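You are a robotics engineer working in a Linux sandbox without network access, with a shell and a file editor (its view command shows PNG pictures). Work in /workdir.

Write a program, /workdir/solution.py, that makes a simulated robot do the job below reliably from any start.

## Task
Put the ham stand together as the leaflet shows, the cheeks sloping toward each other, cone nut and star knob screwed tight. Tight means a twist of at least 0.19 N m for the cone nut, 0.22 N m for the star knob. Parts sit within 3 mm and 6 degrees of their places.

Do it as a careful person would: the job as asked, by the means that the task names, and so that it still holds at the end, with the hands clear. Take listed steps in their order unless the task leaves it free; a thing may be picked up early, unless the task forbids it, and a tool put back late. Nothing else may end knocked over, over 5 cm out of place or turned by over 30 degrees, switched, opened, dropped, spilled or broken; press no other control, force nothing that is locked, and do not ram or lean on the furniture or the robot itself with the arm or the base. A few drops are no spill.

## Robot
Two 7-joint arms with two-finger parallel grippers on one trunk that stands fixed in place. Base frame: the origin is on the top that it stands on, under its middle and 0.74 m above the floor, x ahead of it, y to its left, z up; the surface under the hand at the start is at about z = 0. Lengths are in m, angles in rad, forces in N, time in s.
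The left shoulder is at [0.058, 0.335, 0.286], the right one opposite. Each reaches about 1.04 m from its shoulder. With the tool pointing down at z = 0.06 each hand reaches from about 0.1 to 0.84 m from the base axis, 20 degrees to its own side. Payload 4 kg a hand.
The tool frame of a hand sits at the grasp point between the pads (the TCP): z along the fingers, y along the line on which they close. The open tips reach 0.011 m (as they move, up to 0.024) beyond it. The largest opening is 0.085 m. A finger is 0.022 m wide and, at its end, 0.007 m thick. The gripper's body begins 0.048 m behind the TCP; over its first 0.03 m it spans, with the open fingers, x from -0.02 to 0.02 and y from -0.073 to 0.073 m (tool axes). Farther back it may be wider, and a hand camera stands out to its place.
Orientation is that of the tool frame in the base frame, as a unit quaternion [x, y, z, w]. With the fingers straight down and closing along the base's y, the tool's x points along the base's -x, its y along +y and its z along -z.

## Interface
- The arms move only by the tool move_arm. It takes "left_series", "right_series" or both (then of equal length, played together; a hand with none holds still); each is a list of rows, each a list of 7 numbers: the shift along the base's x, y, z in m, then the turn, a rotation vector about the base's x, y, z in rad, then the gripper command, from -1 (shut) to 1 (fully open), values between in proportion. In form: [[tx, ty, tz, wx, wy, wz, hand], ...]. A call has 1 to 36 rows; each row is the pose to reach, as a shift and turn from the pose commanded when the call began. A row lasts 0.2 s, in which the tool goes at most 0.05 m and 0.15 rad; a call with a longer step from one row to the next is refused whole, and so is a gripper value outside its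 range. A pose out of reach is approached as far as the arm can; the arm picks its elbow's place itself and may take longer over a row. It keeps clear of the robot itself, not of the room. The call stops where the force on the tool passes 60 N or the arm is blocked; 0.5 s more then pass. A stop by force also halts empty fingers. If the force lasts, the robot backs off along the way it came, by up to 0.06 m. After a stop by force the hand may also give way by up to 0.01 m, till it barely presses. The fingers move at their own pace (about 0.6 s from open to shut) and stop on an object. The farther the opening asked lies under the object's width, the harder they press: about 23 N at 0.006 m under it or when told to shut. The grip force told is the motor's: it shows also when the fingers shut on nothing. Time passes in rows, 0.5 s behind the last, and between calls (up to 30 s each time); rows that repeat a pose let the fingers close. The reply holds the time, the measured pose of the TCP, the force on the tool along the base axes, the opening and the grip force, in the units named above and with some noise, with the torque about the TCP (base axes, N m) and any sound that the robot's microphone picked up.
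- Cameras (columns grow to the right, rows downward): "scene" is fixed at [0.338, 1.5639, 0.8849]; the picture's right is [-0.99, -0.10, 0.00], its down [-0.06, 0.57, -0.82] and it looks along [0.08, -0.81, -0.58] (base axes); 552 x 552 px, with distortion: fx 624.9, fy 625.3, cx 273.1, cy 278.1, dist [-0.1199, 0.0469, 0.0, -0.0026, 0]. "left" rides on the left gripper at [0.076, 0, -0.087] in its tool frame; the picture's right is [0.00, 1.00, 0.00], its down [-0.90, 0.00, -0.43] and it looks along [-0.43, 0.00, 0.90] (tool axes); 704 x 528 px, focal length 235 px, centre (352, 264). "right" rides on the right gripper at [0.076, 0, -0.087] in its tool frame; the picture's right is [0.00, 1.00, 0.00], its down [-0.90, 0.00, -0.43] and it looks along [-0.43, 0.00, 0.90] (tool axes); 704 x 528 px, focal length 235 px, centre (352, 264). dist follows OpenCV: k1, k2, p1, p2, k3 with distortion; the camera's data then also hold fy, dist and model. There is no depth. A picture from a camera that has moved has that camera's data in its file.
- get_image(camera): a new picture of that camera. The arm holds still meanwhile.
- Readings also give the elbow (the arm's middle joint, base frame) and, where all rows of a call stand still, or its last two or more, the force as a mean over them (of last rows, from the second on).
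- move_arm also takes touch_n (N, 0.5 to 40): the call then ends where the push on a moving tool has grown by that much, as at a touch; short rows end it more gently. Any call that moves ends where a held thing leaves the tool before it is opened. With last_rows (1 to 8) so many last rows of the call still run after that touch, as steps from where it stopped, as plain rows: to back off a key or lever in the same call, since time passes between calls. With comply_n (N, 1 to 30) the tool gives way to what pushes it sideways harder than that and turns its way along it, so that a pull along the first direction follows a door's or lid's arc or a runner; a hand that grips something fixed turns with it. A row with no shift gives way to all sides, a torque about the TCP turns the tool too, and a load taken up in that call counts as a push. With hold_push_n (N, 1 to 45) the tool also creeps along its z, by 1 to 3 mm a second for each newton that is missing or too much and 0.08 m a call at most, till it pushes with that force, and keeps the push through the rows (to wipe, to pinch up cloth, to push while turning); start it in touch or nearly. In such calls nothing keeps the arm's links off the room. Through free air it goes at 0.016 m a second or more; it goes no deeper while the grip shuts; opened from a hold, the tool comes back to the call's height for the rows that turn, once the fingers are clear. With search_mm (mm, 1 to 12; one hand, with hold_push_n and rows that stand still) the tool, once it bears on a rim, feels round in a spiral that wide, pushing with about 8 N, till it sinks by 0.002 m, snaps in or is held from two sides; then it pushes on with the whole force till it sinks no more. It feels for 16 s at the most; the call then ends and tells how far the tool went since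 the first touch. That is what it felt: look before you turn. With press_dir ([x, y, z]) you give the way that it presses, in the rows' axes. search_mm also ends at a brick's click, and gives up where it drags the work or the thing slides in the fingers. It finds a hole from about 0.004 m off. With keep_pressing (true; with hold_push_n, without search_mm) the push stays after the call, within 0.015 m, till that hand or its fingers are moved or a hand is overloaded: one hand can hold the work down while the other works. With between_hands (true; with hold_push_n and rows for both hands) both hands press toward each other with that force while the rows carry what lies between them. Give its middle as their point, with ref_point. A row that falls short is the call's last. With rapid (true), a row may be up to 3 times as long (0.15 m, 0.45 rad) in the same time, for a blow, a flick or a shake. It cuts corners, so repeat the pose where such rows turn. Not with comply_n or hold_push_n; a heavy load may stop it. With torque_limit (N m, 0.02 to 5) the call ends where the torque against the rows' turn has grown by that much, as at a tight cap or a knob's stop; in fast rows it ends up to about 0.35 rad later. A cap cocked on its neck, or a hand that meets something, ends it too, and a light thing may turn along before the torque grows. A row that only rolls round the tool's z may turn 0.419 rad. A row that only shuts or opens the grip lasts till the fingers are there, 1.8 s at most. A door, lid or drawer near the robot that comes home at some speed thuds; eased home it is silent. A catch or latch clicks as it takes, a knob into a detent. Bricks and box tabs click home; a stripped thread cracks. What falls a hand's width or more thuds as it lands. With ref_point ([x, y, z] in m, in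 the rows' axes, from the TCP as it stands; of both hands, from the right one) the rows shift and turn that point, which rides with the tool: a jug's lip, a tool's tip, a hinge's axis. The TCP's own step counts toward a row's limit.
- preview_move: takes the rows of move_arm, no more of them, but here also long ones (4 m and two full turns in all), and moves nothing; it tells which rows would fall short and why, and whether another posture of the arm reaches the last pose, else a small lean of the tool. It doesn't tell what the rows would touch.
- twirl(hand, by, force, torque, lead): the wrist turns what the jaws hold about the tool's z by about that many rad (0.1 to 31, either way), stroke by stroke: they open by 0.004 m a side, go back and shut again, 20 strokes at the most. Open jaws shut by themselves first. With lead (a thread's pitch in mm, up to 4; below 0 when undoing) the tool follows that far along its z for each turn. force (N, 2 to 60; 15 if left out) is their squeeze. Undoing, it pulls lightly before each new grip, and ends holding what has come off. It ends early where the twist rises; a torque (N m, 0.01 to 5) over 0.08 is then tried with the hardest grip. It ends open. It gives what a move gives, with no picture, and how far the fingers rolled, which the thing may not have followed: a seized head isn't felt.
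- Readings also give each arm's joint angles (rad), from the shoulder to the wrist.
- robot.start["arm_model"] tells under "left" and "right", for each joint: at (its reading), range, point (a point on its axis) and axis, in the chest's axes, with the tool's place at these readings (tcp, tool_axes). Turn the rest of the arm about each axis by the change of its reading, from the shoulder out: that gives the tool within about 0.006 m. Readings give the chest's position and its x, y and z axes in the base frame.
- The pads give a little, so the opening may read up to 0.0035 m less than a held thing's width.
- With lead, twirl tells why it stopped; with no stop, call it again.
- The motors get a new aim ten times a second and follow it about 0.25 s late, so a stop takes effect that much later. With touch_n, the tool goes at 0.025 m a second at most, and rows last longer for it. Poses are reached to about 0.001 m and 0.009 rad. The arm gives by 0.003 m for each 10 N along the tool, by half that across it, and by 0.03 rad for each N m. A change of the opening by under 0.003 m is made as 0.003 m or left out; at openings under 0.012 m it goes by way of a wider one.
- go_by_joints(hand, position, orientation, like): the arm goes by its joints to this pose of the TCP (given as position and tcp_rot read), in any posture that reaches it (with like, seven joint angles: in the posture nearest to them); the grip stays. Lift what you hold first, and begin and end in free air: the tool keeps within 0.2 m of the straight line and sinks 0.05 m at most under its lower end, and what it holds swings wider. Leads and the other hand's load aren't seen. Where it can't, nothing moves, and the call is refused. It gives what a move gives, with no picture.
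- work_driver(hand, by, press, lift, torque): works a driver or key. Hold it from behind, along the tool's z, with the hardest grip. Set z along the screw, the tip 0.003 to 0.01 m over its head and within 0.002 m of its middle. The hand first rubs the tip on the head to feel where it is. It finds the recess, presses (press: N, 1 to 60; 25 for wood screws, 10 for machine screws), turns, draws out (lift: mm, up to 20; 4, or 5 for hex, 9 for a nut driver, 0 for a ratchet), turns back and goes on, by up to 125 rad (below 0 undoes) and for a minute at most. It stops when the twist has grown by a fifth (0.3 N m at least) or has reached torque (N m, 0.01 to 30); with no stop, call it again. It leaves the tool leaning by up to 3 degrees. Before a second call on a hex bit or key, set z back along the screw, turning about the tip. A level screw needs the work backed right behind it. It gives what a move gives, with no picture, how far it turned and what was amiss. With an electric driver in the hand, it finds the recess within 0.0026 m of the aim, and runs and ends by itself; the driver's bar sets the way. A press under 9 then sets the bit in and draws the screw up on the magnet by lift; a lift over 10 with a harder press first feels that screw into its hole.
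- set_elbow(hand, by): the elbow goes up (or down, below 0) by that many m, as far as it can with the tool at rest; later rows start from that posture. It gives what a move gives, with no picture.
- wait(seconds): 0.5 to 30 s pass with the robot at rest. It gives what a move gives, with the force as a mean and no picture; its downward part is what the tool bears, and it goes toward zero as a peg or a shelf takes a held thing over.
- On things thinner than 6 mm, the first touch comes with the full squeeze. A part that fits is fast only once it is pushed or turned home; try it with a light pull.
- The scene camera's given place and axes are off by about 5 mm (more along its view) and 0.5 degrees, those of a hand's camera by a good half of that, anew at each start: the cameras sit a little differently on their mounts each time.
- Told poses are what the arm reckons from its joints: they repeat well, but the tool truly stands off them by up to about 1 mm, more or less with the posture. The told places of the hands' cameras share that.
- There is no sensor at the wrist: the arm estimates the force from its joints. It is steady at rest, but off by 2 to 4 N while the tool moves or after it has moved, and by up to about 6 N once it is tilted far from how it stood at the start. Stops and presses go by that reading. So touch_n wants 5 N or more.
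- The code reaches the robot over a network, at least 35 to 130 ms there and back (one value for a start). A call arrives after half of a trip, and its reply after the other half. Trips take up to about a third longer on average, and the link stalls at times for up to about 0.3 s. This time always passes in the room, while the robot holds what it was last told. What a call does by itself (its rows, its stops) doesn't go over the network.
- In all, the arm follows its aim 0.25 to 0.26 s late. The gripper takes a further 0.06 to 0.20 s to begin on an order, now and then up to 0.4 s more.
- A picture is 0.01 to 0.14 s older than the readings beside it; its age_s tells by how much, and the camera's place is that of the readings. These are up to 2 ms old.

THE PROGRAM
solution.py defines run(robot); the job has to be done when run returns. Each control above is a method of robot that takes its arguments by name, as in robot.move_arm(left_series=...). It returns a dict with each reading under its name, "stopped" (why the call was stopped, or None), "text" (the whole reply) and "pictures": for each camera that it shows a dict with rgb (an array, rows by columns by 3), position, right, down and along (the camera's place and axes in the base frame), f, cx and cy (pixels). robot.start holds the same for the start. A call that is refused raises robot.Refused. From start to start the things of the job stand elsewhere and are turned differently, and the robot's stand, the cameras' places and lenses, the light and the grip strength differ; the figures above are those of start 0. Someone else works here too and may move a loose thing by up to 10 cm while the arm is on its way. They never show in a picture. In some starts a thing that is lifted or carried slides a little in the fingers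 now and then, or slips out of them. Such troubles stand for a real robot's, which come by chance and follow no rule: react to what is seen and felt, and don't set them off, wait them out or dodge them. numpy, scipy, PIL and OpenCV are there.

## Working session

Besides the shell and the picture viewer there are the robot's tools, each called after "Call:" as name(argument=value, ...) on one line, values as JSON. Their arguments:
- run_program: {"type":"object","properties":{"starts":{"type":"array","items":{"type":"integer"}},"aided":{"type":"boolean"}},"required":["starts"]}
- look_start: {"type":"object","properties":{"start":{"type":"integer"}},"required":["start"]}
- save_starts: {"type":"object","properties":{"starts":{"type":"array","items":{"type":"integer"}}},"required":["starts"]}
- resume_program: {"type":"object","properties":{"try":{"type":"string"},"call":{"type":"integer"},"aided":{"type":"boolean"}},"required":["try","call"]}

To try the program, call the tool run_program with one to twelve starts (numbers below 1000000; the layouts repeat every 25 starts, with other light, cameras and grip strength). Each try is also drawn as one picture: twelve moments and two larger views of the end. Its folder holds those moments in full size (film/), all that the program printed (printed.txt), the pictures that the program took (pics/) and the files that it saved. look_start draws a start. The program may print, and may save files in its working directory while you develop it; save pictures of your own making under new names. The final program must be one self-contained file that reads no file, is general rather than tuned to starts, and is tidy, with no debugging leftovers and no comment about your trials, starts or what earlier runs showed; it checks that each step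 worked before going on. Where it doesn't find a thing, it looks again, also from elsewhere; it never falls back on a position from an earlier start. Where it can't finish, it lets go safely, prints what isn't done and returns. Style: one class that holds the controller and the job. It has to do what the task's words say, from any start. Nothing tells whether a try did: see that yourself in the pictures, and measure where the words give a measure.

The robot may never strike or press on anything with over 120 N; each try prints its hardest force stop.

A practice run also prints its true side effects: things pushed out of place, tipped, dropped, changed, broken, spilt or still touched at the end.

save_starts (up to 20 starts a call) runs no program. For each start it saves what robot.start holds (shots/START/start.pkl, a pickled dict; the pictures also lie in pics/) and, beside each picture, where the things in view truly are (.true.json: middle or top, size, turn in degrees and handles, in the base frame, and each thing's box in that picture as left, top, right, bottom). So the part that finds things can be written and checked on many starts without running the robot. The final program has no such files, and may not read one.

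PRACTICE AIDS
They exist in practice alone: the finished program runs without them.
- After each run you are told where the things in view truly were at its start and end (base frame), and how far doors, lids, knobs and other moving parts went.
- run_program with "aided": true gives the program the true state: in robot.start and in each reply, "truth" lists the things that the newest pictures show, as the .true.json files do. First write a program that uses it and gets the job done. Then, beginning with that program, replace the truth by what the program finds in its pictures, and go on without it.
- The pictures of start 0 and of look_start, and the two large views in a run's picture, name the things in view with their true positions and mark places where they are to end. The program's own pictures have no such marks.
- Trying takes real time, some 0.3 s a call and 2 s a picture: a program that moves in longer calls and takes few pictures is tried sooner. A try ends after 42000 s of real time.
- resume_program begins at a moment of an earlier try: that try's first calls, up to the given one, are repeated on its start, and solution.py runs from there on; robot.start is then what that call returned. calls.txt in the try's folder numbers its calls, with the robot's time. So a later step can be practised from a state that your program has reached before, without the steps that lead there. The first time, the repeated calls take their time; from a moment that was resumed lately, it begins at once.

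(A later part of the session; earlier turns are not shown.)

Call:
run_program(starts=[265,251,257,248,249,250,252,253,254,255,256,258])

```text
start 265: the program ran to its end; ended at 2278 s after 1000 calls; force stops 0; side effects: none; picture: runs/038_start265/film.png
truly, at the start (base frame, m): ham stand board middle [0.553, -0.29, 0.02], turned 137.0 degrees; stand post middle [0.355, -0.299, 0.1], turned 112.0 degrees; stand arm middle [0.253, 0.121, 0.009], turned 132.0 degrees; hoof rest middle [0.186, -0.102, 0.049], turned 127.0 degrees; side cheek middle [0.799, -0.678, 0.039], turned 35.0 degrees; side cheek middle [0.813, -0.516, 0.039], turned -87.0 degrees; steel dish middle [0.511, -0.476, 0.008], turned -127.0 degrees; cone nut middle [0.656, -0.613, 0.014], turned 30.0 degrees; star knob middle [0.558, -0.087, 0.014], turned 149.0 degrees; leaflet middle [0.288, -0.51, 0.133], turned 132.0 degrees; cheek holder middle [0.721, -0.58, 0.013], turned 135.0 degrees
truly, at the end (base frame, m): ham stand board middle [0.552, -0.288, 0.02], turned 137.0 degrees; stand post middle [0.453, -0.196, 0.106], turned 137.0 degrees; stand arm middle [0.479, -0.22, 0.187], turned 136.0 degrees; hoof rest middle [0.504, -0.244, 0.219], turned 136.0 degrees; side cheek middle [0.526, -0.323, 0.047], turned 137.0 degrees; side cheek middle [0.586, -0.26, 0.047], turned -43.0 degrees; steel dish middle [0.629, -0.36, 0.036], turned -115.0 degrees; cone nut middle [0.629, -0.36, 0.051], turned -152.0 degrees; star knob middle [0.453, -0.196, 0.21], turned 122.0 degrees; leaflet middle [0.287, -0.509, 0.133], turned 132.0 degrees
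cone nut: the way to the cone nut is blocked; trying again
cone nut: the cone nut doesn't stay still in the fingers; trying again
arm: the arm slipped out of the fingers; trying again
hoof rest: the hoof rest slipped out of the fingers; trying again
hoof rest: the hoof rest slipped out of the fingers; trying again
The ham stand is put together.

start 251: the program ran to its end; ended at 2137 s after 984 calls; force stops 0; side effects: none; picture: runs/038_start251/film.png
truly, at the start (base frame, m): ham stand board middle [0.467, -0.291, 0.02], turned -120.0 degrees; stand post middle [0.167, 0.024, 0.1], turned 59.0 degrees; stand arm middle [0.256, 0.018, 0.009], turned -124.0 degrees; hoof rest middle [0.203, -0.137, 0.049], turned 128.0 degrees; side cheek middle [0.665, -0.436, 0.039], turned 72.0 degrees; side cheek middle [0.73, -0.344, 0.039], turned 126.0 degrees; steel dish middle [0.741, -0.51, 0.008], turned -159.0 degrees; cone nut middle [0.488, -0.552, 0.014], turned 103.0 degrees; star knob middle [0.136, -0.229, 0.014], turned -33.0 degrees; leaflet middle [0.275, -0.58, 0.133], turned 129.0 degrees; cheek holder middle [0.686, -0.615, 0.013], turned 135.0 degrees; parts block middle [0.237, -0.18, 0.013], turned 128.0 degrees
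truly, at the end (base frame, m): ham stand board middle [0.467, -0.291, 0.02], turned -119.0 degrees; stand post middle [0.401, -0.408, 0.106], turned 151.0 degrees; stand arm middle [0.418, -0.378, 0.187], turned -121.0 degrees; hoof rest middle [0.436, -0.348, 0.219], turned 59.0 degrees; side cheek middle [0.508, -0.308, 0.047], turned -120.0 degrees; side cheek middle [0.432, -0.265, 0.047], turned 61.0 degrees; steel dish middle [0.519, -0.199, 0.036], turned 89.0 degrees; cone nut middle [0.519, -0.199, 0.051], turned -63.0 degrees; star knob middle [0.401, -0.408, 0.21], turned -79.0 degrees; leaflet middle [0.276, -0.577, 0.133], turned 130.0 degrees
steel dish: the steel dish slipped out of the fingers; trying again
steel dish: the steel dish can't be made out in the fingers; trying again
steel dish: the steel dish slipped out of the fingers; trying again
first cheek: the first cheek slipped out of the fingers; trying again
arm: the arm slipped out of the fingers; trying again
hoof rest: the hoof rest can't be made out in the fingers; trying again
The ham stand is put together.

start 257: the program ran to its end; ended at 3053 s after 1531 calls; force stops 0; side effects: ham knob on the floor; picture: runs/038_start257/film.png
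truly, at the start (base frame, m): ham stand board middle [0.551, -0.23, 0.02], turned -134.0 degrees; stand post middle [0.197, -0.019, 0.1], turned -40.0 degrees; stand arm middle [0.417, 0.021, 0.009], turned -117.0 degrees; hoof rest middle [0.216, -0.109, 0.049], turned 137.0 degrees; side cheek middle [0.858, -0.447, 0.039], turned -84.0 degrees; side cheek middle [0.68, -0.375, 0.039], turned 134.0 degrees; steel dish middle [0.775, -0.33, 0.008], turned -67.0 degrees; cone nut middle [0.968, -0.461, 0.014], turned -52.0 degrees; star knob middle [0.535, -0.052, 0.014], turned -112.0 degrees; leaflet middle [0.408, -0.535, 0.133], turned 137.0 degrees; parts block middle [0.256, -0.146, 0.013], turned 137.0 degrees; cheek holder middle [0.756, -0.545, 0.013], turned 135.0 degrees
truly, at the end (base frame, m): ham stand board middle [0.55, -0.23, 0.02], turned -134.0 degrees; stand post middle [0.457, -0.328, 0.106], turned -133.0 degrees; stand arm middle [0.481, -0.302, 0.186], turned -133.0 degrees; hoof rest middle [0.216, -0.109, 0.049], turned 137.0 degrees; side cheek middle [0.522, -0.196, 0.047], turned 46.0 degrees; side cheek middle [0.586, -0.257, 0.047], turned -133.0 degrees; steel dish middle [0.623, -0.154, 0.036], turned -74.0 degrees; cone nut middle [0.623, -0.154, 0.051], turned 129.0 degrees; star knob middle [0.959, 0.483, -0.726], turned 33.0 degrees
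star knob: the star knob slipped out of the fingers; trying again
star knob: no hand can get at the star knob; trying again
star knob: no hand can get at the star knob; trying again
star knob: no hand can get at the star knob; trying again
star knob: no hand can get at the star knob; trying again
star knob: no hand can get at the star knob; trying again
star knob: no hand can get at the star knob; trying again
star knob: no hand can get at the star knob; trying again
star knob: no hand can get at the star knob; trying again
star knob: no hand can get at the star knob; trying again
star knob: no hand can get at the star knob; trying again
star knob: no hand can get at the star knob; trying again
star knob: no hand can get at the star knob; trying again
star knob: no hand can get at the star knob; trying again
star knob: no hand can get at the star knob; trying again
star knob: no hand can get at the star knob; trying again
star knob: no hand can get at the star knob; trying again
star knob: no hand can get at the star knob; trying again
Stopped: the star knob could not be put in its place
Not done: star knob, hoof rest

start 248: the program ran to its end; ended at 1732 s after 779 calls; force stops 0; side effects: ham cone on the floor; picture: runs/038_start248/film.png
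truly, at the start (base frame, m): ham stand board middle [0.514, -0.329, 0.02], turned 137.0 degrees; stand post middle [0.588, -0.195, 0.1], turned -123.0 degrees; stand arm middle [0.372, -0.027, 0.009], turned 34.0 degrees; hoof rest middle [0.17, -0.155, 0.049], turned 164.0 degrees; side cheek middle [0.827, -0.663, 0.039], turned 163.0 degrees; side cheek middle [0.539, -0.558, 0.039], turned -32.0 degrees; steel dish middle [0.781, -0.439, 0.008], turned 17.0 degrees; cone nut middle [0.714, -0.519, 0.014], turned -20.0 degrees; star knob middle [0.215, 0.005, 0.014], turned -129.0 degrees; leaflet middle [0.35, -0.608, 0.133], turned 139.0 degrees; parts block middle [0.223, -0.171, 0.013], turned 164.0 degrees; cheek holder middle [0.686, -0.615, 0.013], turned 135.0 degrees
truly, at the end (base frame, m): ham stand board middle [0.514, -0.329, 0.02], turned 137.0 degrees; stand post middle [0.554, -0.185, 0.018], turned -139.0 degrees; stand arm middle [0.372, -0.027, 0.009], turned 34.0 degrees; hoof rest middle [0.17, -0.155, 0.049], turned 164.0 degrees; side cheek middle [0.827, -0.663, 0.039], turned 163.0 degrees; side cheek middle [0.539, -0.558, 0.039], turned -32.0 degrees; steel dish middle [0.59, -0.4, 0.036], turned 45.0 degrees; cone nut middle [0.019, 0.313, -0.72], turned -123.0 degrees; star knob middle [0.215, 0.005, 0.014], turned -129.0 degrees; leaflet middle [0.35, -0.608, 0.133], turned 139.0 degrees
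cone nut: the cone nut slipped out of the fingers; trying again
cone nut: the cone nut slipped out of the fingers; trying again
cone nut: the cone nut was not found; trying again
cone nut: the cone nut was not found; trying again
cone nut: the cone nut was not found; trying again
Stopped: the cone nut could not be put in its place
Not done: cone nut, first cheek, second cheek, post, arm, star knob, hoof rest

start 249: the program ran to its end; ended at 1999 s after 760 calls; force stops 0; side effects: none; picture: runs/038_start249/film.png
truly, at the start (base frame, m): ham stand board middle [0.317, 0.442, 0.02], turned -133.0 degrees; stand post middle [-0.035, 0.28, 0.1], turned 168.0 degrees; stand arm middle [0.17, 0.5, 0.009], turned -137.0 degrees; hoof rest middle [0.082, 0.189, 0.049], turned -136.0 degrees; side cheek middle [0.338, 0.677, 0.039], turned -104.0 degrees; side cheek middle [0.366, 0.273, 0.039], turned -127.0 degrees; steel dish middle [0.515, 0.692, 0.008], turned -142.0 degrees; cone nut middle [0.455, 0.373, 0.014], turned -131.0 degrees; star knob middle [0.135, 0.076, 0.014], turned 30.0 degrees; leaflet middle [0.484, 0.123, 0.133], turned -133.0 degrees; cheek holder middle [0.58, 0.58, 0.013], turned -135.0 degrees; parts block middle [0.122, 0.227, 0.013], turned -136.0 degrees
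truly, at the end (base frame, m): ham stand board middle [0.317, 0.44, 0.02], turned -133.0 degrees; stand post middle [0.225, 0.341, 0.106], turned -133.0 degrees; stand arm middle [0.249, 0.366, 0.187], turned -134.0 degrees; hoof rest middle [0.273, 0.391, 0.219], turned -133.0 degrees; side cheek middle [0.353, 0.413, 0.047], turned -133.0 degrees; side cheek middle [0.289, 0.474, 0.047], turned 47.0 degrees; steel dish middle [0.389, 0.516, 0.036], turned 169.0 degrees; cone nut middle [0.389, 0.516, 0.051], turned -49.0 degrees; star knob middle [0.225, 0.341, 0.21], turned -30.0 degrees
The ham stand is put together.

start 250: the program ran to its end; ended at 1936 s after 835 calls; force stops 0; side effects: none; picture: runs/038_start250/film.png
truly, at the start (base frame, m): ham stand board middle [0.445, 0.381, 0.02], turned -134.0 degrees; stand post middle [0.259, 0.25, 0.1], turned -168.0 degrees; stand arm middle [0.288, 0.487, 0.009], turned 53.0 degrees; hoof rest middle [0.218, 0.082, 0.049], turned -142.0 degrees; side cheek middle [0.774, 0.659, 0.039], turned 82.0 degrees; side cheek middle [0.662, 0.736, 0.039], turned 99.0 degrees; steel dish middle [0.497, 0.684, 0.008], turned 43.0 degrees; cone nut middle [0.744, 0.413, 0.014], turned -173.0 degrees; star knob middle [0.102, 0.049, 0.014], turned 161.0 degrees; leaflet middle [0.579, 0.158, 0.133], turned -130.0 degrees; parts block middle [0.261, 0.116, 0.013], turned -142.0 degrees; cheek holder middle [0.651, 0.58, 0.013], turned -135.0 degrees
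truly, at the end (base frame, m): ham stand board middle [0.444, 0.381, 0.02], turned -134.0 degrees; stand post middle [0.35, 0.283, 0.106], turned -134.0 degrees; stand arm middle [0.375, 0.309, 0.187], turned -134.0 degrees; hoof rest middle [0.399, 0.334, 0.219], turned 46.0 degrees; side cheek middle [0.416, 0.415, 0.047], turned 46.0 degrees; side cheek middle [0.479, 0.353, 0.047], turned -134.0 degrees; steel dish middle [0.517, 0.456, 0.036], turned 167.0 degrees; cone nut middle [0.517, 0.456, 0.051], turned 50.0 degrees; star knob middle [0.35, 0.283, 0.21], turned -151.0 degrees
steel dish: the grip missed the steel dish; trying again
cone nut: the cone nut slipped out of the fingers; trying again
The ham stand is put together.

start 252: the program ran to its end; ended at 1676 s after 735 calls; force stops 0; side effects: none; picture: runs/038_start252/film.png
truly, at the start (base frame, m): ham stand board middle [0.502, -0.166, 0.02], turned 135.0 degrees; stand post middle [0.205, 0.057, 0.1], turned -97.0 degrees; stand arm middle [0.276, -0.033, 0.009], turned 77.0 degrees; hoof rest middle [0.146, -0.098, 0.049], turned 146.0 degrees; side cheek middle [0.843, -0.503, 0.039], turned 132.0 degrees; side cheek middle [0.426, -0.329, 0.039], turned -81.0 degrees; steel dish middle [0.658, -0.406, 0.008], turned 62.0 degrees; cone nut middle [0.782, -0.544, 0.014], turned 78.0 degrees; leaflet middle [0.301, -0.53, 0.133], turned 133.0 degrees; parts block middle [0.191, -0.129, 0.013], turned 146.0 degrees; cheek holder middle [0.615, -0.545, 0.013], turned 135.0 degrees
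truly, at the end (base frame, m): ham stand board middle [0.502, -0.166, 0.02], turned 135.0 degrees; stand post middle [0.406, -0.07, 0.106], turned -135.0 degrees; stand arm middle [0.43, -0.095, 0.187], turned 134.0 degrees; hoof rest middle [0.455, -0.12, 0.219], turned 136.0 degrees; side cheek middle [0.474, -0.201, 0.047], turned 135.0 degrees; side cheek middle [0.536, -0.139, 0.047], turned -45.0 degrees; steel dish middle [0.576, -0.24, 0.036], turned 68.0 degrees; cone nut middle [0.576, -0.241, 0.051], turned -71.0 degrees; star knob middle [0.406, -0.07, 0.21], turned 171.0 degrees; leaflet middle [0.301, -0.53, 0.133], turned 133.0 degrees
cone nut: the cone nut slipped out of the fingers; trying again
cone nut: the cone nut slipped out of the fingers; trying again
second cheek: the second cheek has slid down and hangs by a thinner part; trying again
The ham stand is put together.

start 253: the program ran to its end; ended at 1695 s after 710 calls; force stops 0; side effects: none; picture: runs/038_start253/film.png
truly, at the start (base frame, m): ham stand board middle [0.541, -0.192, 0.02], turned 136.0 degrees; stand post middle [0.404, -0.27, 0.1], turned 144.0 degrees; stand arm middle [0.409, 0.084, 0.009], turned -171.0 degrees; hoof rest middle [0.236, -0.006, 0.049], turned 124.0 degrees; side cheek middle [0.857, -0.31, 0.039], turned 169.0 degrees; side cheek middle [0.457, -0.299, 0.039], turned -127.0 degrees; steel dish middle [0.744, -0.341, 0.008], turned 52.0 degrees; cone nut middle [0.83, -0.458, 0.014], turned 104.0 degrees; star knob middle [0.54, -0.006, 0.014], turned -116.0 degrees; leaflet middle [0.33, -0.495, 0.133], turned 134.0 degrees; cheek holder middle [0.686, -0.474, 0.013], turned 135.0 degrees; parts block middle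 [0.267, -0.052, 0.013], turned 124.0 degrees
truly, at the end (base frame, m): ham stand board middle [0.541, -0.192, 0.02], turned 135.0 degrees; stand post middle [0.445, -0.097, 0.106], turned 136.0 degrees; stand arm middle [0.469, -0.122, 0.187], turned 134.0 degrees; hoof rest middle [0.494, -0.147, 0.219], turned 135.0 degrees; side cheek middle [0.576, -0.164, 0.047], turned -45.0 degrees; side cheek middle [0.514, -0.227, 0.047], turned 136.0 degrees; steel dish middle [0.617, -0.265, 0.036], turned -42.0 degrees; cone nut middle [0.616, -0.266, 0.051], turned 80.0 degrees; star knob middle [0.445, -0.097, 0.21], turned -123.0 degrees
cone nut: the cone nut doesn't stay still in the fingers; trying again
The ham stand is put together.

start 254: the program ran to its end; ended at 1698 s after 704 calls; force stops 0; side effects: none; picture: runs/038_start254/film.png
truly, at the start (base frame, m): ham stand board middle [0.543, -0.251, 0.02], turned 143.0 degrees; stand post middle [0.319, 0.148, 0.1], turned 98.0 degrees; stand arm middle [0.263, -0.002, 0.009], turned 106.0 degrees; hoof rest middle [0.136, -0.088, 0.049], turned 147.0 degrees; side cheek middle [0.504, -0.477, 0.039], turned 56.0 degrees; side cheek middle [0.749, -0.48, 0.039], turned -171.0 degrees; steel dish middle [0.845, -0.377, 0.008], turned -105.0 degrees; cone nut middle [0.684, -0.436, 0.014], turned 178.0 degrees; star knob middle [0.114, 0.017, 0.014], turned -59.0 degrees; leaflet middle [0.31, -0.539, 0.133], turned 139.0 degrees; parts block middle [0.182, -0.118, 0.013], turned 147.0 degrees; cheek holder middle [0.686, -0.545, 0.013], turned 135.0 degrees
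truly, at the end (base frame, m): ham stand board middle [0.542, -0.251, 0.02], turned 143.0 degrees; stand post middle [0.434, -0.17, 0.106], turned 143.0 degrees; stand arm middle [0.462, -0.191, 0.187], turned 142.0 degrees; hoof rest middle [0.49, -0.213, 0.219], turned 142.0 degrees; side cheek middle [0.572, -0.219, 0.047], turned -37.0 degrees; side cheek middle [0.52, -0.289, 0.047], turned 143.0 degrees; steel dish middle [0.626, -0.315, 0.036], turned -126.0 degrees; cone nut middle [0.626, -0.315, 0.051], turned -86.0 degrees; star knob middle [0.434, -0.17, 0.21], turned -119.0 degrees; leaflet middle [0.31, -0.539, 0.133], turned 139.0 degrees
cone nut: the cone nut doesn't stay still in the fingers; trying again
The ham stand is put together.

start 255: the program ran to its end; ended at 1444 s after 594 calls; force stops 0; side effects: none; picture: runs/038_start255/film.png
truly, at the start (base frame, m): ham stand board middle [0.635, -0.245, 0.02], turned 141.0 degrees; stand post middle [0.464, 0.033, 0.1], turned -43.0 degrees; stand arm middle [0.461, -0.373, 0.009], turned 83.0 degrees; hoof rest middle [0.193, -0.113, 0.049], turned 124.0 degrees; side cheek middle [0.573, -0.43, 0.039], turned -130.0 degrees; side cheek middle [0.672, -0.642, 0.039], turned 130.0 degrees; steel dish middle [0.892, -0.433, 0.008], turned -133.0 degrees; cone nut middle [0.637, -0.545, 0.014], turned 62.0 degrees; star knob middle [0.391, -0.29, 0.014], turned 38.0 degrees; leaflet middle [0.344, -0.508, 0.133], turned 135.0 degrees; parts block middle [0.224, -0.158, 0.013], turned 124.0 degrees
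truly, at the end (base frame, m): ham stand board middle [0.636, -0.245, 0.02], turned 141.0 degrees; stand post middle [0.53, -0.161, 0.106], turned -39.0 degrees; stand arm middle [0.557, -0.183, 0.187], turned 140.0 degrees; hoof rest middle [0.584, -0.206, 0.219], turned -40.0 degrees; side cheek middle [0.612, -0.282, 0.047], turned 142.0 degrees; side cheek middle [0.667, -0.213, 0.047], turned -39.0 degrees; steel dish middle [0.718, -0.311, 0.036], turned -126.0 degrees; cone nut middle [0.718, -0.31, 0.051], turned -80.0 degrees; star knob middle [0.531, -0.161, 0.21], turned 4.0 degrees; leaflet middle [0.344, -0.508, 0.133], turned 135.0 degrees
The ham stand is put together.

start 256: the program ran to its end; ended at 1566 s after 672 calls; force stops 0; side effects: none; picture: runs/038_start256/film.png
truly, at the start (base frame, m): ham stand board middle [0.545, -0.282, 0.02], turned 134.0 degrees; stand post middle [0.313, -0.275, 0.1], turned -54.0 degrees; stand arm middle [0.251, 0.021, 0.009], turned -116.0 degrees; hoof rest middle [0.146, -0.083, 0.049], turned 128.0 degrees; side cheek middle [0.768, -0.394, 0.039], turned 13.0 degrees; side cheek middle [0.833, -0.34, 0.039], turned 105.0 degrees; steel dish middle [0.427, -0.381, 0.008], turned 62.0 degrees; cone nut middle [0.567, -0.579, 0.014], turned -29.0 degrees; star knob middle [0.391, -0.066, 0.014], turned -19.0 degrees; leaflet middle [0.316, -0.538, 0.133], turned 139.0 degrees; parts block middle [0.18, -0.126, 0.013], turned 128.0 degrees; cheek holder middle [0.686, -0.544, 0.013], turned 135.0 degrees
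truly, at the end (base frame, m): ham stand board middle [0.544, -0.282, 0.02], turned 134.0 degrees; stand post middle [0.45, -0.185, 0.106], turned -46.0 degrees; stand arm middle [0.474, -0.211, 0.187], turned 132.0 degrees; hoof rest middle [0.498, -0.236, 0.219], turned 132.0 degrees; side cheek middle [0.579, -0.255, 0.047], turned -46.0 degrees; side cheek middle [0.516, -0.316, 0.047], turned 134.0 degrees; steel dish middle [0.617, -0.357, 0.036], turned 54.0 degrees; cone nut middle [0.617, -0.358, 0.051], turned -143.0 degrees; star knob middle [0.45, -0.185, 0.21], turned -68.0 degrees; leaflet middle [0.316, -0.538, 0.133], turned 139.0 degrees
steel dish: the steel dish slipped out of the fingers; trying again
hoof rest: the hoof rest slipped out of the fingers; trying again
The ham stand is put together.

start 258: the program ran to its end; ended at 1477 s after 603 calls; force stops 0; side effects: none; picture: runs/038_start258/film.png
truly, at the start (base frame, m): ham stand board middle [0.516, -0.282, 0.02], turned 37.0 degrees; stand post middle [0.416, -0.027, 0.1], turned 152.0 degrees; stand arm middle [0.514, -0.024, 0.009], turned 126.0 degrees; hoof rest middle [0.229, -0.179, 0.049], turned 149.0 degrees; side cheek middle [0.861, -0.526, 0.039], turned 56.0 degrees; side cheek middle [0.642, -0.532, 0.039], turned 80.0 degrees; steel dish middle [0.763, -0.437, 0.008], turned 158.0 degrees; cone nut middle [0.613, -0.432, 0.014], turned -26.0 degrees; star knob middle [0.33, -0.04, 0.014], turned -145.0 degrees; leaflet middle [0.348, -0.552, 0.133], turned 138.0 degrees; parts block middle [0.276, -0.207, 0.013], turned 149.0 degrees
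truly, at the end (base frame, m): ham stand board middle [0.515, -0.282, 0.02], turned 37.0 degrees; stand post middle [0.623, -0.2, 0.106], turned 127.0 degrees; stand arm middle [0.594, -0.221, 0.187], turned 35.0 degrees; hoof rest middle [0.566, -0.24, 0.219], turned 35.0 degrees; side cheek middle [0.485, -0.25, 0.047], turned 37.0 degrees; side cheek middle [0.538, -0.32, 0.047], turned -143.0 degrees; steel dish middle [0.432, -0.345, 0.036], turned 144.0 degrees; cone nut middle [0.431, -0.345, 0.051], turned -105.0 degrees; star knob middle [0.623, -0.2, 0.21], turned 134.0 degrees; leaflet middle [0.348, -0.552, 0.133], turned 138.0 degrees
The ham stand is put together.
```

```bash
cd /workdir && ls runs/038_start257 runs/038_start248 && cat runs/038_start248/printed.txt && sed -n 1,400p runs/038_start248/calls.txt | cut -c1-170 | tail -n 260 | head -150
```

```text
runs/038_start248:
calls.txt
film
film.png
pics
printed.txt
solution.py

runs/038_start257:
calls.txt
film
film.png
pics
printed.txt
solution.py
cone nut: the cone nut slipped out of the fingers; trying again
cone nut: the cone nut slipped out of the fingers; trying again
cone nut: the cone nut was not found; trying again
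cone nut: the cone nut was not found; trying again
cone nut: the cone nut was not found; trying again
Stopped: the cone nut could not be put in its place
Not done: cone nut, first cheek, second cheek, post, arm, star knob, hoof rest
141 296.4 s move_arm
142 297.7 s set_elbow
143 298.6 s move_arm
144 298.7 s get_image
145 302.3 s move_arm
146 303.4 s set_elbow
147 306.8 s move_arm
148 308.1 s set_elbow
149 309.0 s move_arm
150 309.1 s get_image
151 311.2 s move_arm
152 312.3 s set_elbow
153 315.0 s move_arm
154 317.3 s move_arm
155 318.2 s move_arm
156 318.3 s get_image
157 319.5 s move_arm
158 320.8 s move_arm
159 323.8 s move_arm
160 325.0 s move_arm
161 327.3 s move_arm
162 327.4 s get_image
163 330.4 s move_arm
164 331.6 s move_arm
165 334.1 s move_arm
166 336.1 s move_arm
167 338.7 s move_arm
168 339.7 s move_arm
169 339.7 s get_image
170 340.9 s move_arm
171 342.3 s move_arm
172 343.2 s move_arm
173 343.3 s get_image
174 346.9 s move_arm
175 350.2 s move_arm
176 351.4 s set_elbow
177 352.4 s move_arm
178 352.4 s get_image
179 354.4 s move_arm
180 356.0 s set_elbow
181 359.6 s move_arm
182 360.5 s move_arm
183 360.6 s get_image
184 363.4 s move_arm
185 366.2 s move_arm
186 367.4 s set_elbow
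187 370.1 s move_arm
188 371.2 s set_elbow
189 372.1 s move_arm
190 372.1 s get_image
191 375.3 s move_arm
192 376.5 s set_elbow
193 378.9 s move_arm
194 381.2 s move_arm
195 382.1 s move_arm
196 382.2 s get_image
197 385.2 s move_arm
198 387.9 s move_arm
199 388.9 s move_arm
200 388.9 s get_image
201 393.5 s move_arm
202 396.2 s move_arm
203 398.6 s move_arm
204 399.5 s move_arm
205 399.6 s get_image
206 404.6 s move_arm
207 408.2 s move_arm
208 409.4 s set_elbow
209 410.4 s move_arm
210 410.4 s get_image
211 413.5 s move_arm
212 416.4 s move_arm
213 417.7 s set_elbow
214 420.5 s move_arm
215 421.4 s move_arm
216 421.5 s get_image
217 436.5 s move_arm
218 439.7 s move_arm
219 443.0 s move_arm
220 446.0 s move_arm
221 446.9 s move_arm
222 447.0 s get_image
223 448.3 s move_arm
224 449.7 s move_arm
225 452.6 s move_arm
226 454.3 s move_arm
227 456.6 s move_arm
228 456.7 s get_image
229 473.5 s move_arm
230 474.6 s move_arm
231 477.6 s move_arm
232 479.1 s move_arm
233 481.5 s move_arm
234 482.4 s move_arm
235 482.4 s get_image
236 483.6 s move_arm
237 485.0 s move_arm
238 485.8 s set_elbow
239 486.8 s move_arm
240 486.8 s get_image
241 487.7 s set_elbow
242 491.3 s move_arm
243 494.6 s move_arm
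244 495.6 s move_arm
245 495.6 s get_image
246 497.5 s move_arm
247 500.3 s move_arm
248 501.2 s move_arm
249 501.3 s get_image
250 504.9 s move_arm
251 508.2 s move_arm
252 509.9 s set_elbow
253 510.8 s move_arm
254 510.8 s get_image
255 513.8 s move_arm
256 516.1 s move_arm
257 518.3 s move_arm
258 519.5 s set_elbow
259 520.4 s move_arm
260 520.7 s get_image
261 523.9 s move_arm
262 527.1 s move_arm
263 528.1 s set_elbow
264 531.1 s move_arm
265 532.8 s set_elbow
266 533.7 s move_arm
267 533.8 s get_image
268 538.2 s move_arm
269 541.5 s move_arm
270 542.4 s move_arm
271 542.4 s get_image
272 547.1 s move_arm
273 550.2 s move_arm
274 552.6 s move_arm
275 553.5 s move_arm
276 553.6 s get_image
277 560.1 s move_arm
278 563.7 s move_arm
279 564.7 s move_arm
280 564.7 s get_image
281 571.1 s move_arm
282 573.5 s move_arm
283 574.4 s move_arm
284 574.5 s get_image
285 581.7 s move_arm
286 584.5 s move_arm
287 585.5 s move_arm
288 585.6 s get_image
289 592.9 s move_arm
290 596.6 s move_arm
```

View /workdir/runs/038_start248/film.png

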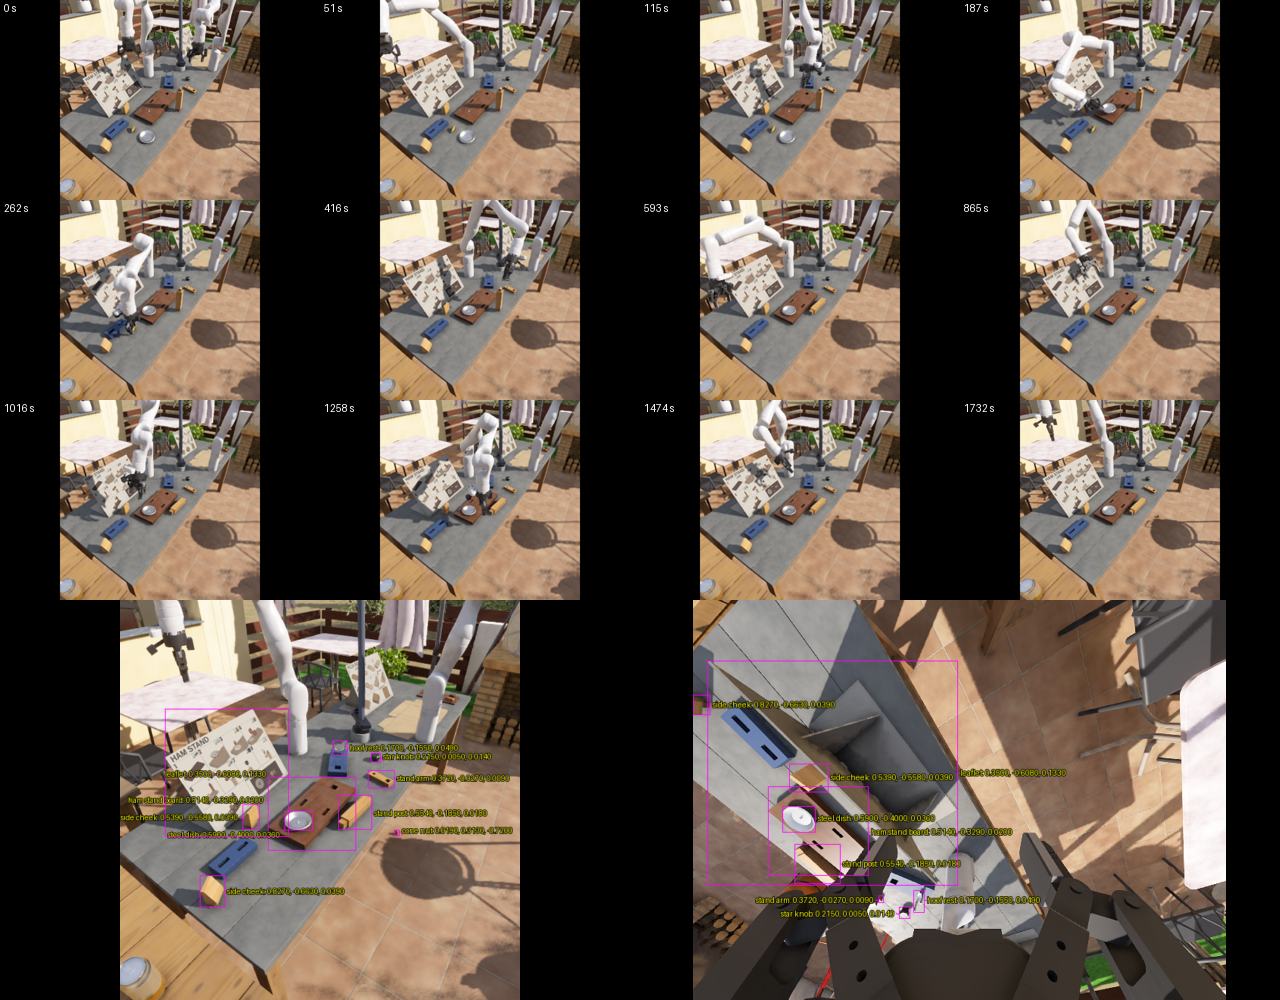

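```bash
cd /workdir && cat dev/src/e_control.py
```

```text
# ---------------------------------------------------------------- the controller and the job

HOVER, RELEASE, CATCH, EMPTY = 0.008, 0.009, 0.0007, 0.0012
CLEAR, GRAZING, REGRIP_COST, LAST_RESORT = 0.0003, -0.003, 4.0, 40.0
DOUBTFUL, LIKELY, PLAIN, SURE = 0.3, 0.42, 0.55, 0.7
FLAT, LYING = (0.004, 0.004, 0.00003, 0.001, 0.001, 0.05), (0.004, 0.004, 0.002, 0.01, 0.01, 0.05)
LOOSE = (0.004, 0.004, 0.004, 0.05, 0.05, 0.05)
NUDGED, UPSET = (0.006, 0.006, 0.006, 0.03, 0.03, 0.1), (0.008, 0.008, 0.01, 0.25, 0.25, 0.2)
GRIPPED, SLIDING = (0.003, 0.001, 0.003, 0.02, 0.05, 0.02), (0.01, 0.0005, 0.01, 0.02, 0.3, 0.02)
SLIPPING = (0.015, 0.0005, 0.03, 0.02, 0.3, 0.02)


class HamStand:
    """Finds the parts of the ham stand and puts them together as the leaflet shows."""

    def __init__(self, robot):
        self.robot, self.state = robot, robot.start
        self.troubles = (RuntimeError, LookupError, robot.Refused)
        chest = np.array(robot.start["chest position"])
        self.shoulders = {hand: chest + np.array(robot.start["arm_model"][hand]["point"][0]) * (1, 1, 0)
                          for hand in HANDS}
        self.jaws = {hand: FULL_OPENING for hand in HANDS}
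        self.loads = {hand: None for hand in HANDS}
        self.mounts = {camera: np.eye(4) for camera in HANDS + ("scene",)}
        self.calibrated, self.working, self.threads, self.pushes = set(), None, {}, 0
        self.things, self.built, self.tried_grips = {}, {}, []
        self.unseen = [obstacle(np.eye(4), hulls([box(3000, 3000, (0, 270))]))]
        self.chance = np.random.default_rng(0)

    # ------------------------------------------------------------ readings and plain moves

    @staticmethod
    def require(condition, trouble):
        if not condition:
            raise RuntimeError(trouble)

    def order(self, control, **arguments):
        self.state = {**self.state, **getattr(self.robot, control)(**arguments)}
        return self.state["stopped"]

    def tool(self, hand):
        return pose(self.state[hand + "_position"], Rotation.from_quat(self.state[hand + "_tcp_rot"]).as_rotvec())

    def opening(self, hand):
        return self.state[hand + "_gripper_width"]

    def force(self, hand):
        return np.array(self.state[hand + "_wrist_force"])

    def rows(self, hand, moves, **options):
        """One call of move_arm; moves are shifts and turns from where the hand stands."""
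        command = 2 * self.jaws[hand] / FULL_OPENING - 1
        series = [[*map(float, move), float(command)] for move in moves]
        stopped = self.order("move_arm", **{hand + "_series": series}, **options)
        load = self.loads[hand]
        if load:
            load.thing.place = self.tool(hand) @ load.place
            if self.opening(hand) < EMPTY or "left the tool" in (stopped or ""):
                self.loads[hand] = None
                load.thing.place[2, 3] -= lowest(load.thing.kind, load.thing.place)
                raise RuntimeError(f"the {load.thing.name} slipped out of the fingers")
            if self.opening(hand) < load.width - 0.006:
                load.thing.place[2, 3] -= 0.03
                load.width, load.place = self.opening(hand), inverse(self.tool(hand)) @ load.thing.place
                raise RuntimeError(f"the {load.thing.name} has slid down and hangs by a thinner part")
        return stopped

    def play(self, hand, tools, rest=0, **options):
        """Runs the tool through poses, and lets it rest at the last one for some rows."""
        tools = np.vstack([tools, *[tools[-1:]] * rest])
        for leg in np.array_split(tools, len(tools) // 36 + 1):
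            start = self.tool(hand)
            if stopped := self.rows(hand, np.hstack([leg[:, :3, 3] - start[:3, 3], turn_between(start, leg)]), **options):
                return stopped
        return None

    def glide(self, hand, goal, step=0.015, rest=0, **options):
        """Moves the tool straight to a pose nearby."""
        start = self.tool(hand)
        return self.play(hand, paced([start, *straight(start, goal)], step), rest, **options)

    def nudge(self, hand, shift, step=0.005, rest=0, **options):
        """Shifts the pose that was last commanded, which under load is not quite the one that is read."""
        count = min(int(length(shift) / step) + 1, 30)
        moves = [np.append(shift * row / count, (0, 0, 0)) for row in range(1, count + 1)]
        return self.rows(hand, moves + moves[-1:] * rest, **options)

    def set_jaws(self, hand, opening):
        self.jaws[hand] = float(np.clip(opening, 0, FULL_OPENING))
        self.rows(hand, np.zeros((2, 6)))

    # ------------------------------------------------------------ moving through the room

    def arm_solids(self, hand):
        shoulder, tool = self.shoulders[hand], self.tool(hand)
        joints = [shoulder * (1, 1, 0), shoulder, np.array(self.state[hand + "_elbow"]),
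                  *carry(tool, np.outer((-WRIST_TO_TCP, -0.05), Z))]
        limbs = [np.vstack([ball(size) + end / MM for end in ends])
                 for size, ends in zip((60, 65, 60, 100), zip(joints, joints[1:]))]
        return hulls(limbs + [carry(tool, box(50, 150, (-60, 25)) * MM) / MM])

    def obstacles(self, hand, without=()):
        """What an arm has to keep clear of: the mast, the other arm unless that will make way, and the known things."""
        other, carried = HANDS[hand == "left"], [load.thing.name for load in self.loads.values() if load]
        arm = (pose(self.shoulders[other] * (1, 1, 0)), COLUMN) if other == self.working else (np.eye(4), self.arm_solids(other))
        return [obstacle(np.eye(4), MAST), obstacle(*arm)] + [
            obstacle(thing.place, thing.kind.bulk) for thing in self.things.values()
            if thing.name not in (*without, *carried)]

    def room(self, hand, tools, balls, obstacles):
        """For each tool pose, the least gap that the hand keeps, that of its arm, and the slack of the arm's joints."""
        shoulder = self.shoulders[hand]
        arm = posture(shoulder, tools)
        hand_gaps = clearance(carry(tools, balls[:, :3]), balls[:, 3],
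                              obstacles + self.unseen + [obstacle(pose(shoulder * (1, 1, 0)), COLUMN)])
        return hand_gaps, clearance(*limb_balls(shoulder, arm.elbow, arm.wrist), obstacles), arm.slack

    def body(self, hand):
        """The hand and what it carries, as balls in the tool's frame."""
        load = self.loads[hand]
        balls = hand_balls(self.opening(hand))
        if load:
            points = carry(load.place, load.thing.kind.outline)
            balls = np.vstack([balls, np.column_stack([points, np.zeros(len(points))])])
        return balls

    def route(self, hand, goal):
        """The cheapest clear path to a tool pose: high with an empty hand, low with a load that might fall."""
        shoulder, start = self.shoulders[hand], self.tool(hand)
        first, last = to_polar(shoulder, start), to_polar(shoulder, goal)
        balls, obstacles = self.body(hand), self.obstacles(hand)
        *end_gaps, end_slack = self.room(hand, np.array([start, goal]), balls, obstacles)
        best, least, patience = None, np.inf, 400
        for count, stations in enumerate(detours(first, last, self.chance)):
            if count > patience:
                break
            polar = polar_path(stations)
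            tools, along = from_polar(shoulder, polar), np.append(0, np.cumsum(polar_span(np.diff(polar, axis=0))))
            to_ends = np.array([along, along[-1] - along])
            needed = easing(end_slack.clip(None, 0) - 0.02, to_ends, 3, 0)
            if along[-1] > least or (posture(shoulder, tools).slack < needed).any():
                continue
            gaps = np.array(self.room(hand, tools, balls, obstacles)[:2])
            # Near its shoulder an arm moves far less than its hand, so a narrow gap opens only slowly there.
            if (gaps < [easing(ends - 0.003, to_ends, rate, 0.005) for ends, rate in zip(end_gaps, (0.15, 0.02))]).any():
                continue
            lack = ([easing(ends - 0.003, to_ends, 0.15, 0.02) for ends in end_gaps] - gaps).max(axis=1).clip(0).sum()
            low = (carry(tools, balls[:, :3])[..., 2] - balls[:, 3]).min(axis=1)
            fall = (low.max() - max(0.08, low[0], low[-1])).clip(0) if self.loads[hand] else 0
            sideways = length(np.diff(tools[:, :2, 3], axis=0))
            height_cost = 6 * (low - 0.06).clip(0) if self.loads[hand] else 25 * (0.22 - low).clip(0)
            cost = along[-1] + 200 * lack + 10 * fall + sideways @ (height_cost + 100 * (0.05 - gaps.min(axis=0)))[1:]
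            if cost < least:
                best, least = tools, cost
                patience = 200 if fall > 0.03 else 60 if lack else 12
        return best

    def raise_elbow(self, hand):
        """Brings the elbow back up, where the paths were planned for it."""
        if length(posture(self.shoulders[hand], self.tool(hand)).elbow - self.state[hand + "_elbow"]) > 0.05:
            self.order("set_elbow", hand=hand, by=0.3)

    def unwind(self, hand):
        """Brings an arm whose joints have wound up back into its plain posture, high above the work."""
        angles, shoulder = self.state[hand + "_joint angles"], self.shoulders[hand]
        if max(abs(angles[2]), abs(angles[4]) - 0.8) > 1.6:
            self.glide(hand, pose(max(0.42 - self.tool(hand)[2, 3], 0) * Z) @ self.tool(hand), 0.03)
            bearing = heading(self.tool(hand)[:3, 3] - shoulder)
            tool = from_polar(shoulder, np.array([[bearing, 0.42, 0.45, 0, 0, 0]]))[0]
            self.order("go_by_joints", hand=hand, position=tool[:3, 3].tolist(),
                       orientation=Rotation.from_matrix(tool[:3, :3]).as_quat().tolist(),
                       like=[float(bearing if hand == "right" else -bearing), 0.3, 0, 1.3, 0, 1.5, 0])

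    def travel(self, hand, goal):
        """Takes the hand through free air to a pose and lets it settle there. Tells whether it arrived."""
        for _ in range(4):
            self.raise_elbow(hand)
            self.unwind(hand)
            path = self.route(hand, goal)
            if path is None:
                return False
            path = paced(path, 0.03 if self.loads[hand] else 0.04)
            for leg in np.array_split(path, len(path) // 16 + 1):
                if self.play(hand, leg) or apart(self.tool(hand), leg[-1]) > 0.006:
                    break
                self.raise_elbow(hand)
            if apart(self.tool(hand), goal) < 0.006:
                self.play(hand, goal[None], rest=1)
                return True
        return False

    def wake(self, hand):
        """Lifts a hand from where it starts, and rolls its wrist away from the end of its range."""
        tool = self.tool(hand)
        self.glide(hand, pose(max(0.36 - tool[2, 3], 0) * Z) @ tool, 0.03)
        roll = self.state[hand + "_joint angles"][6] * (1 if hand == "left" else -1)
        self.glide(hand, self.tool(hand) @ spin(np.clip(roll, -1.5, 1.5) - roll), 0.04)

    def park(self, hand):
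        """Puts an idle hand out of the way, high up at its own side."""
        shoulder, side = self.shoulders[hand], 1 if hand == "left" else -1
        return any(self.travel(hand, from_polar(shoulder, np.array([[side * bearing, 0.42, 0.42, 0, 0, 0]]))[0])
                   for bearing in (1.3, 0.9, 0.5))
```

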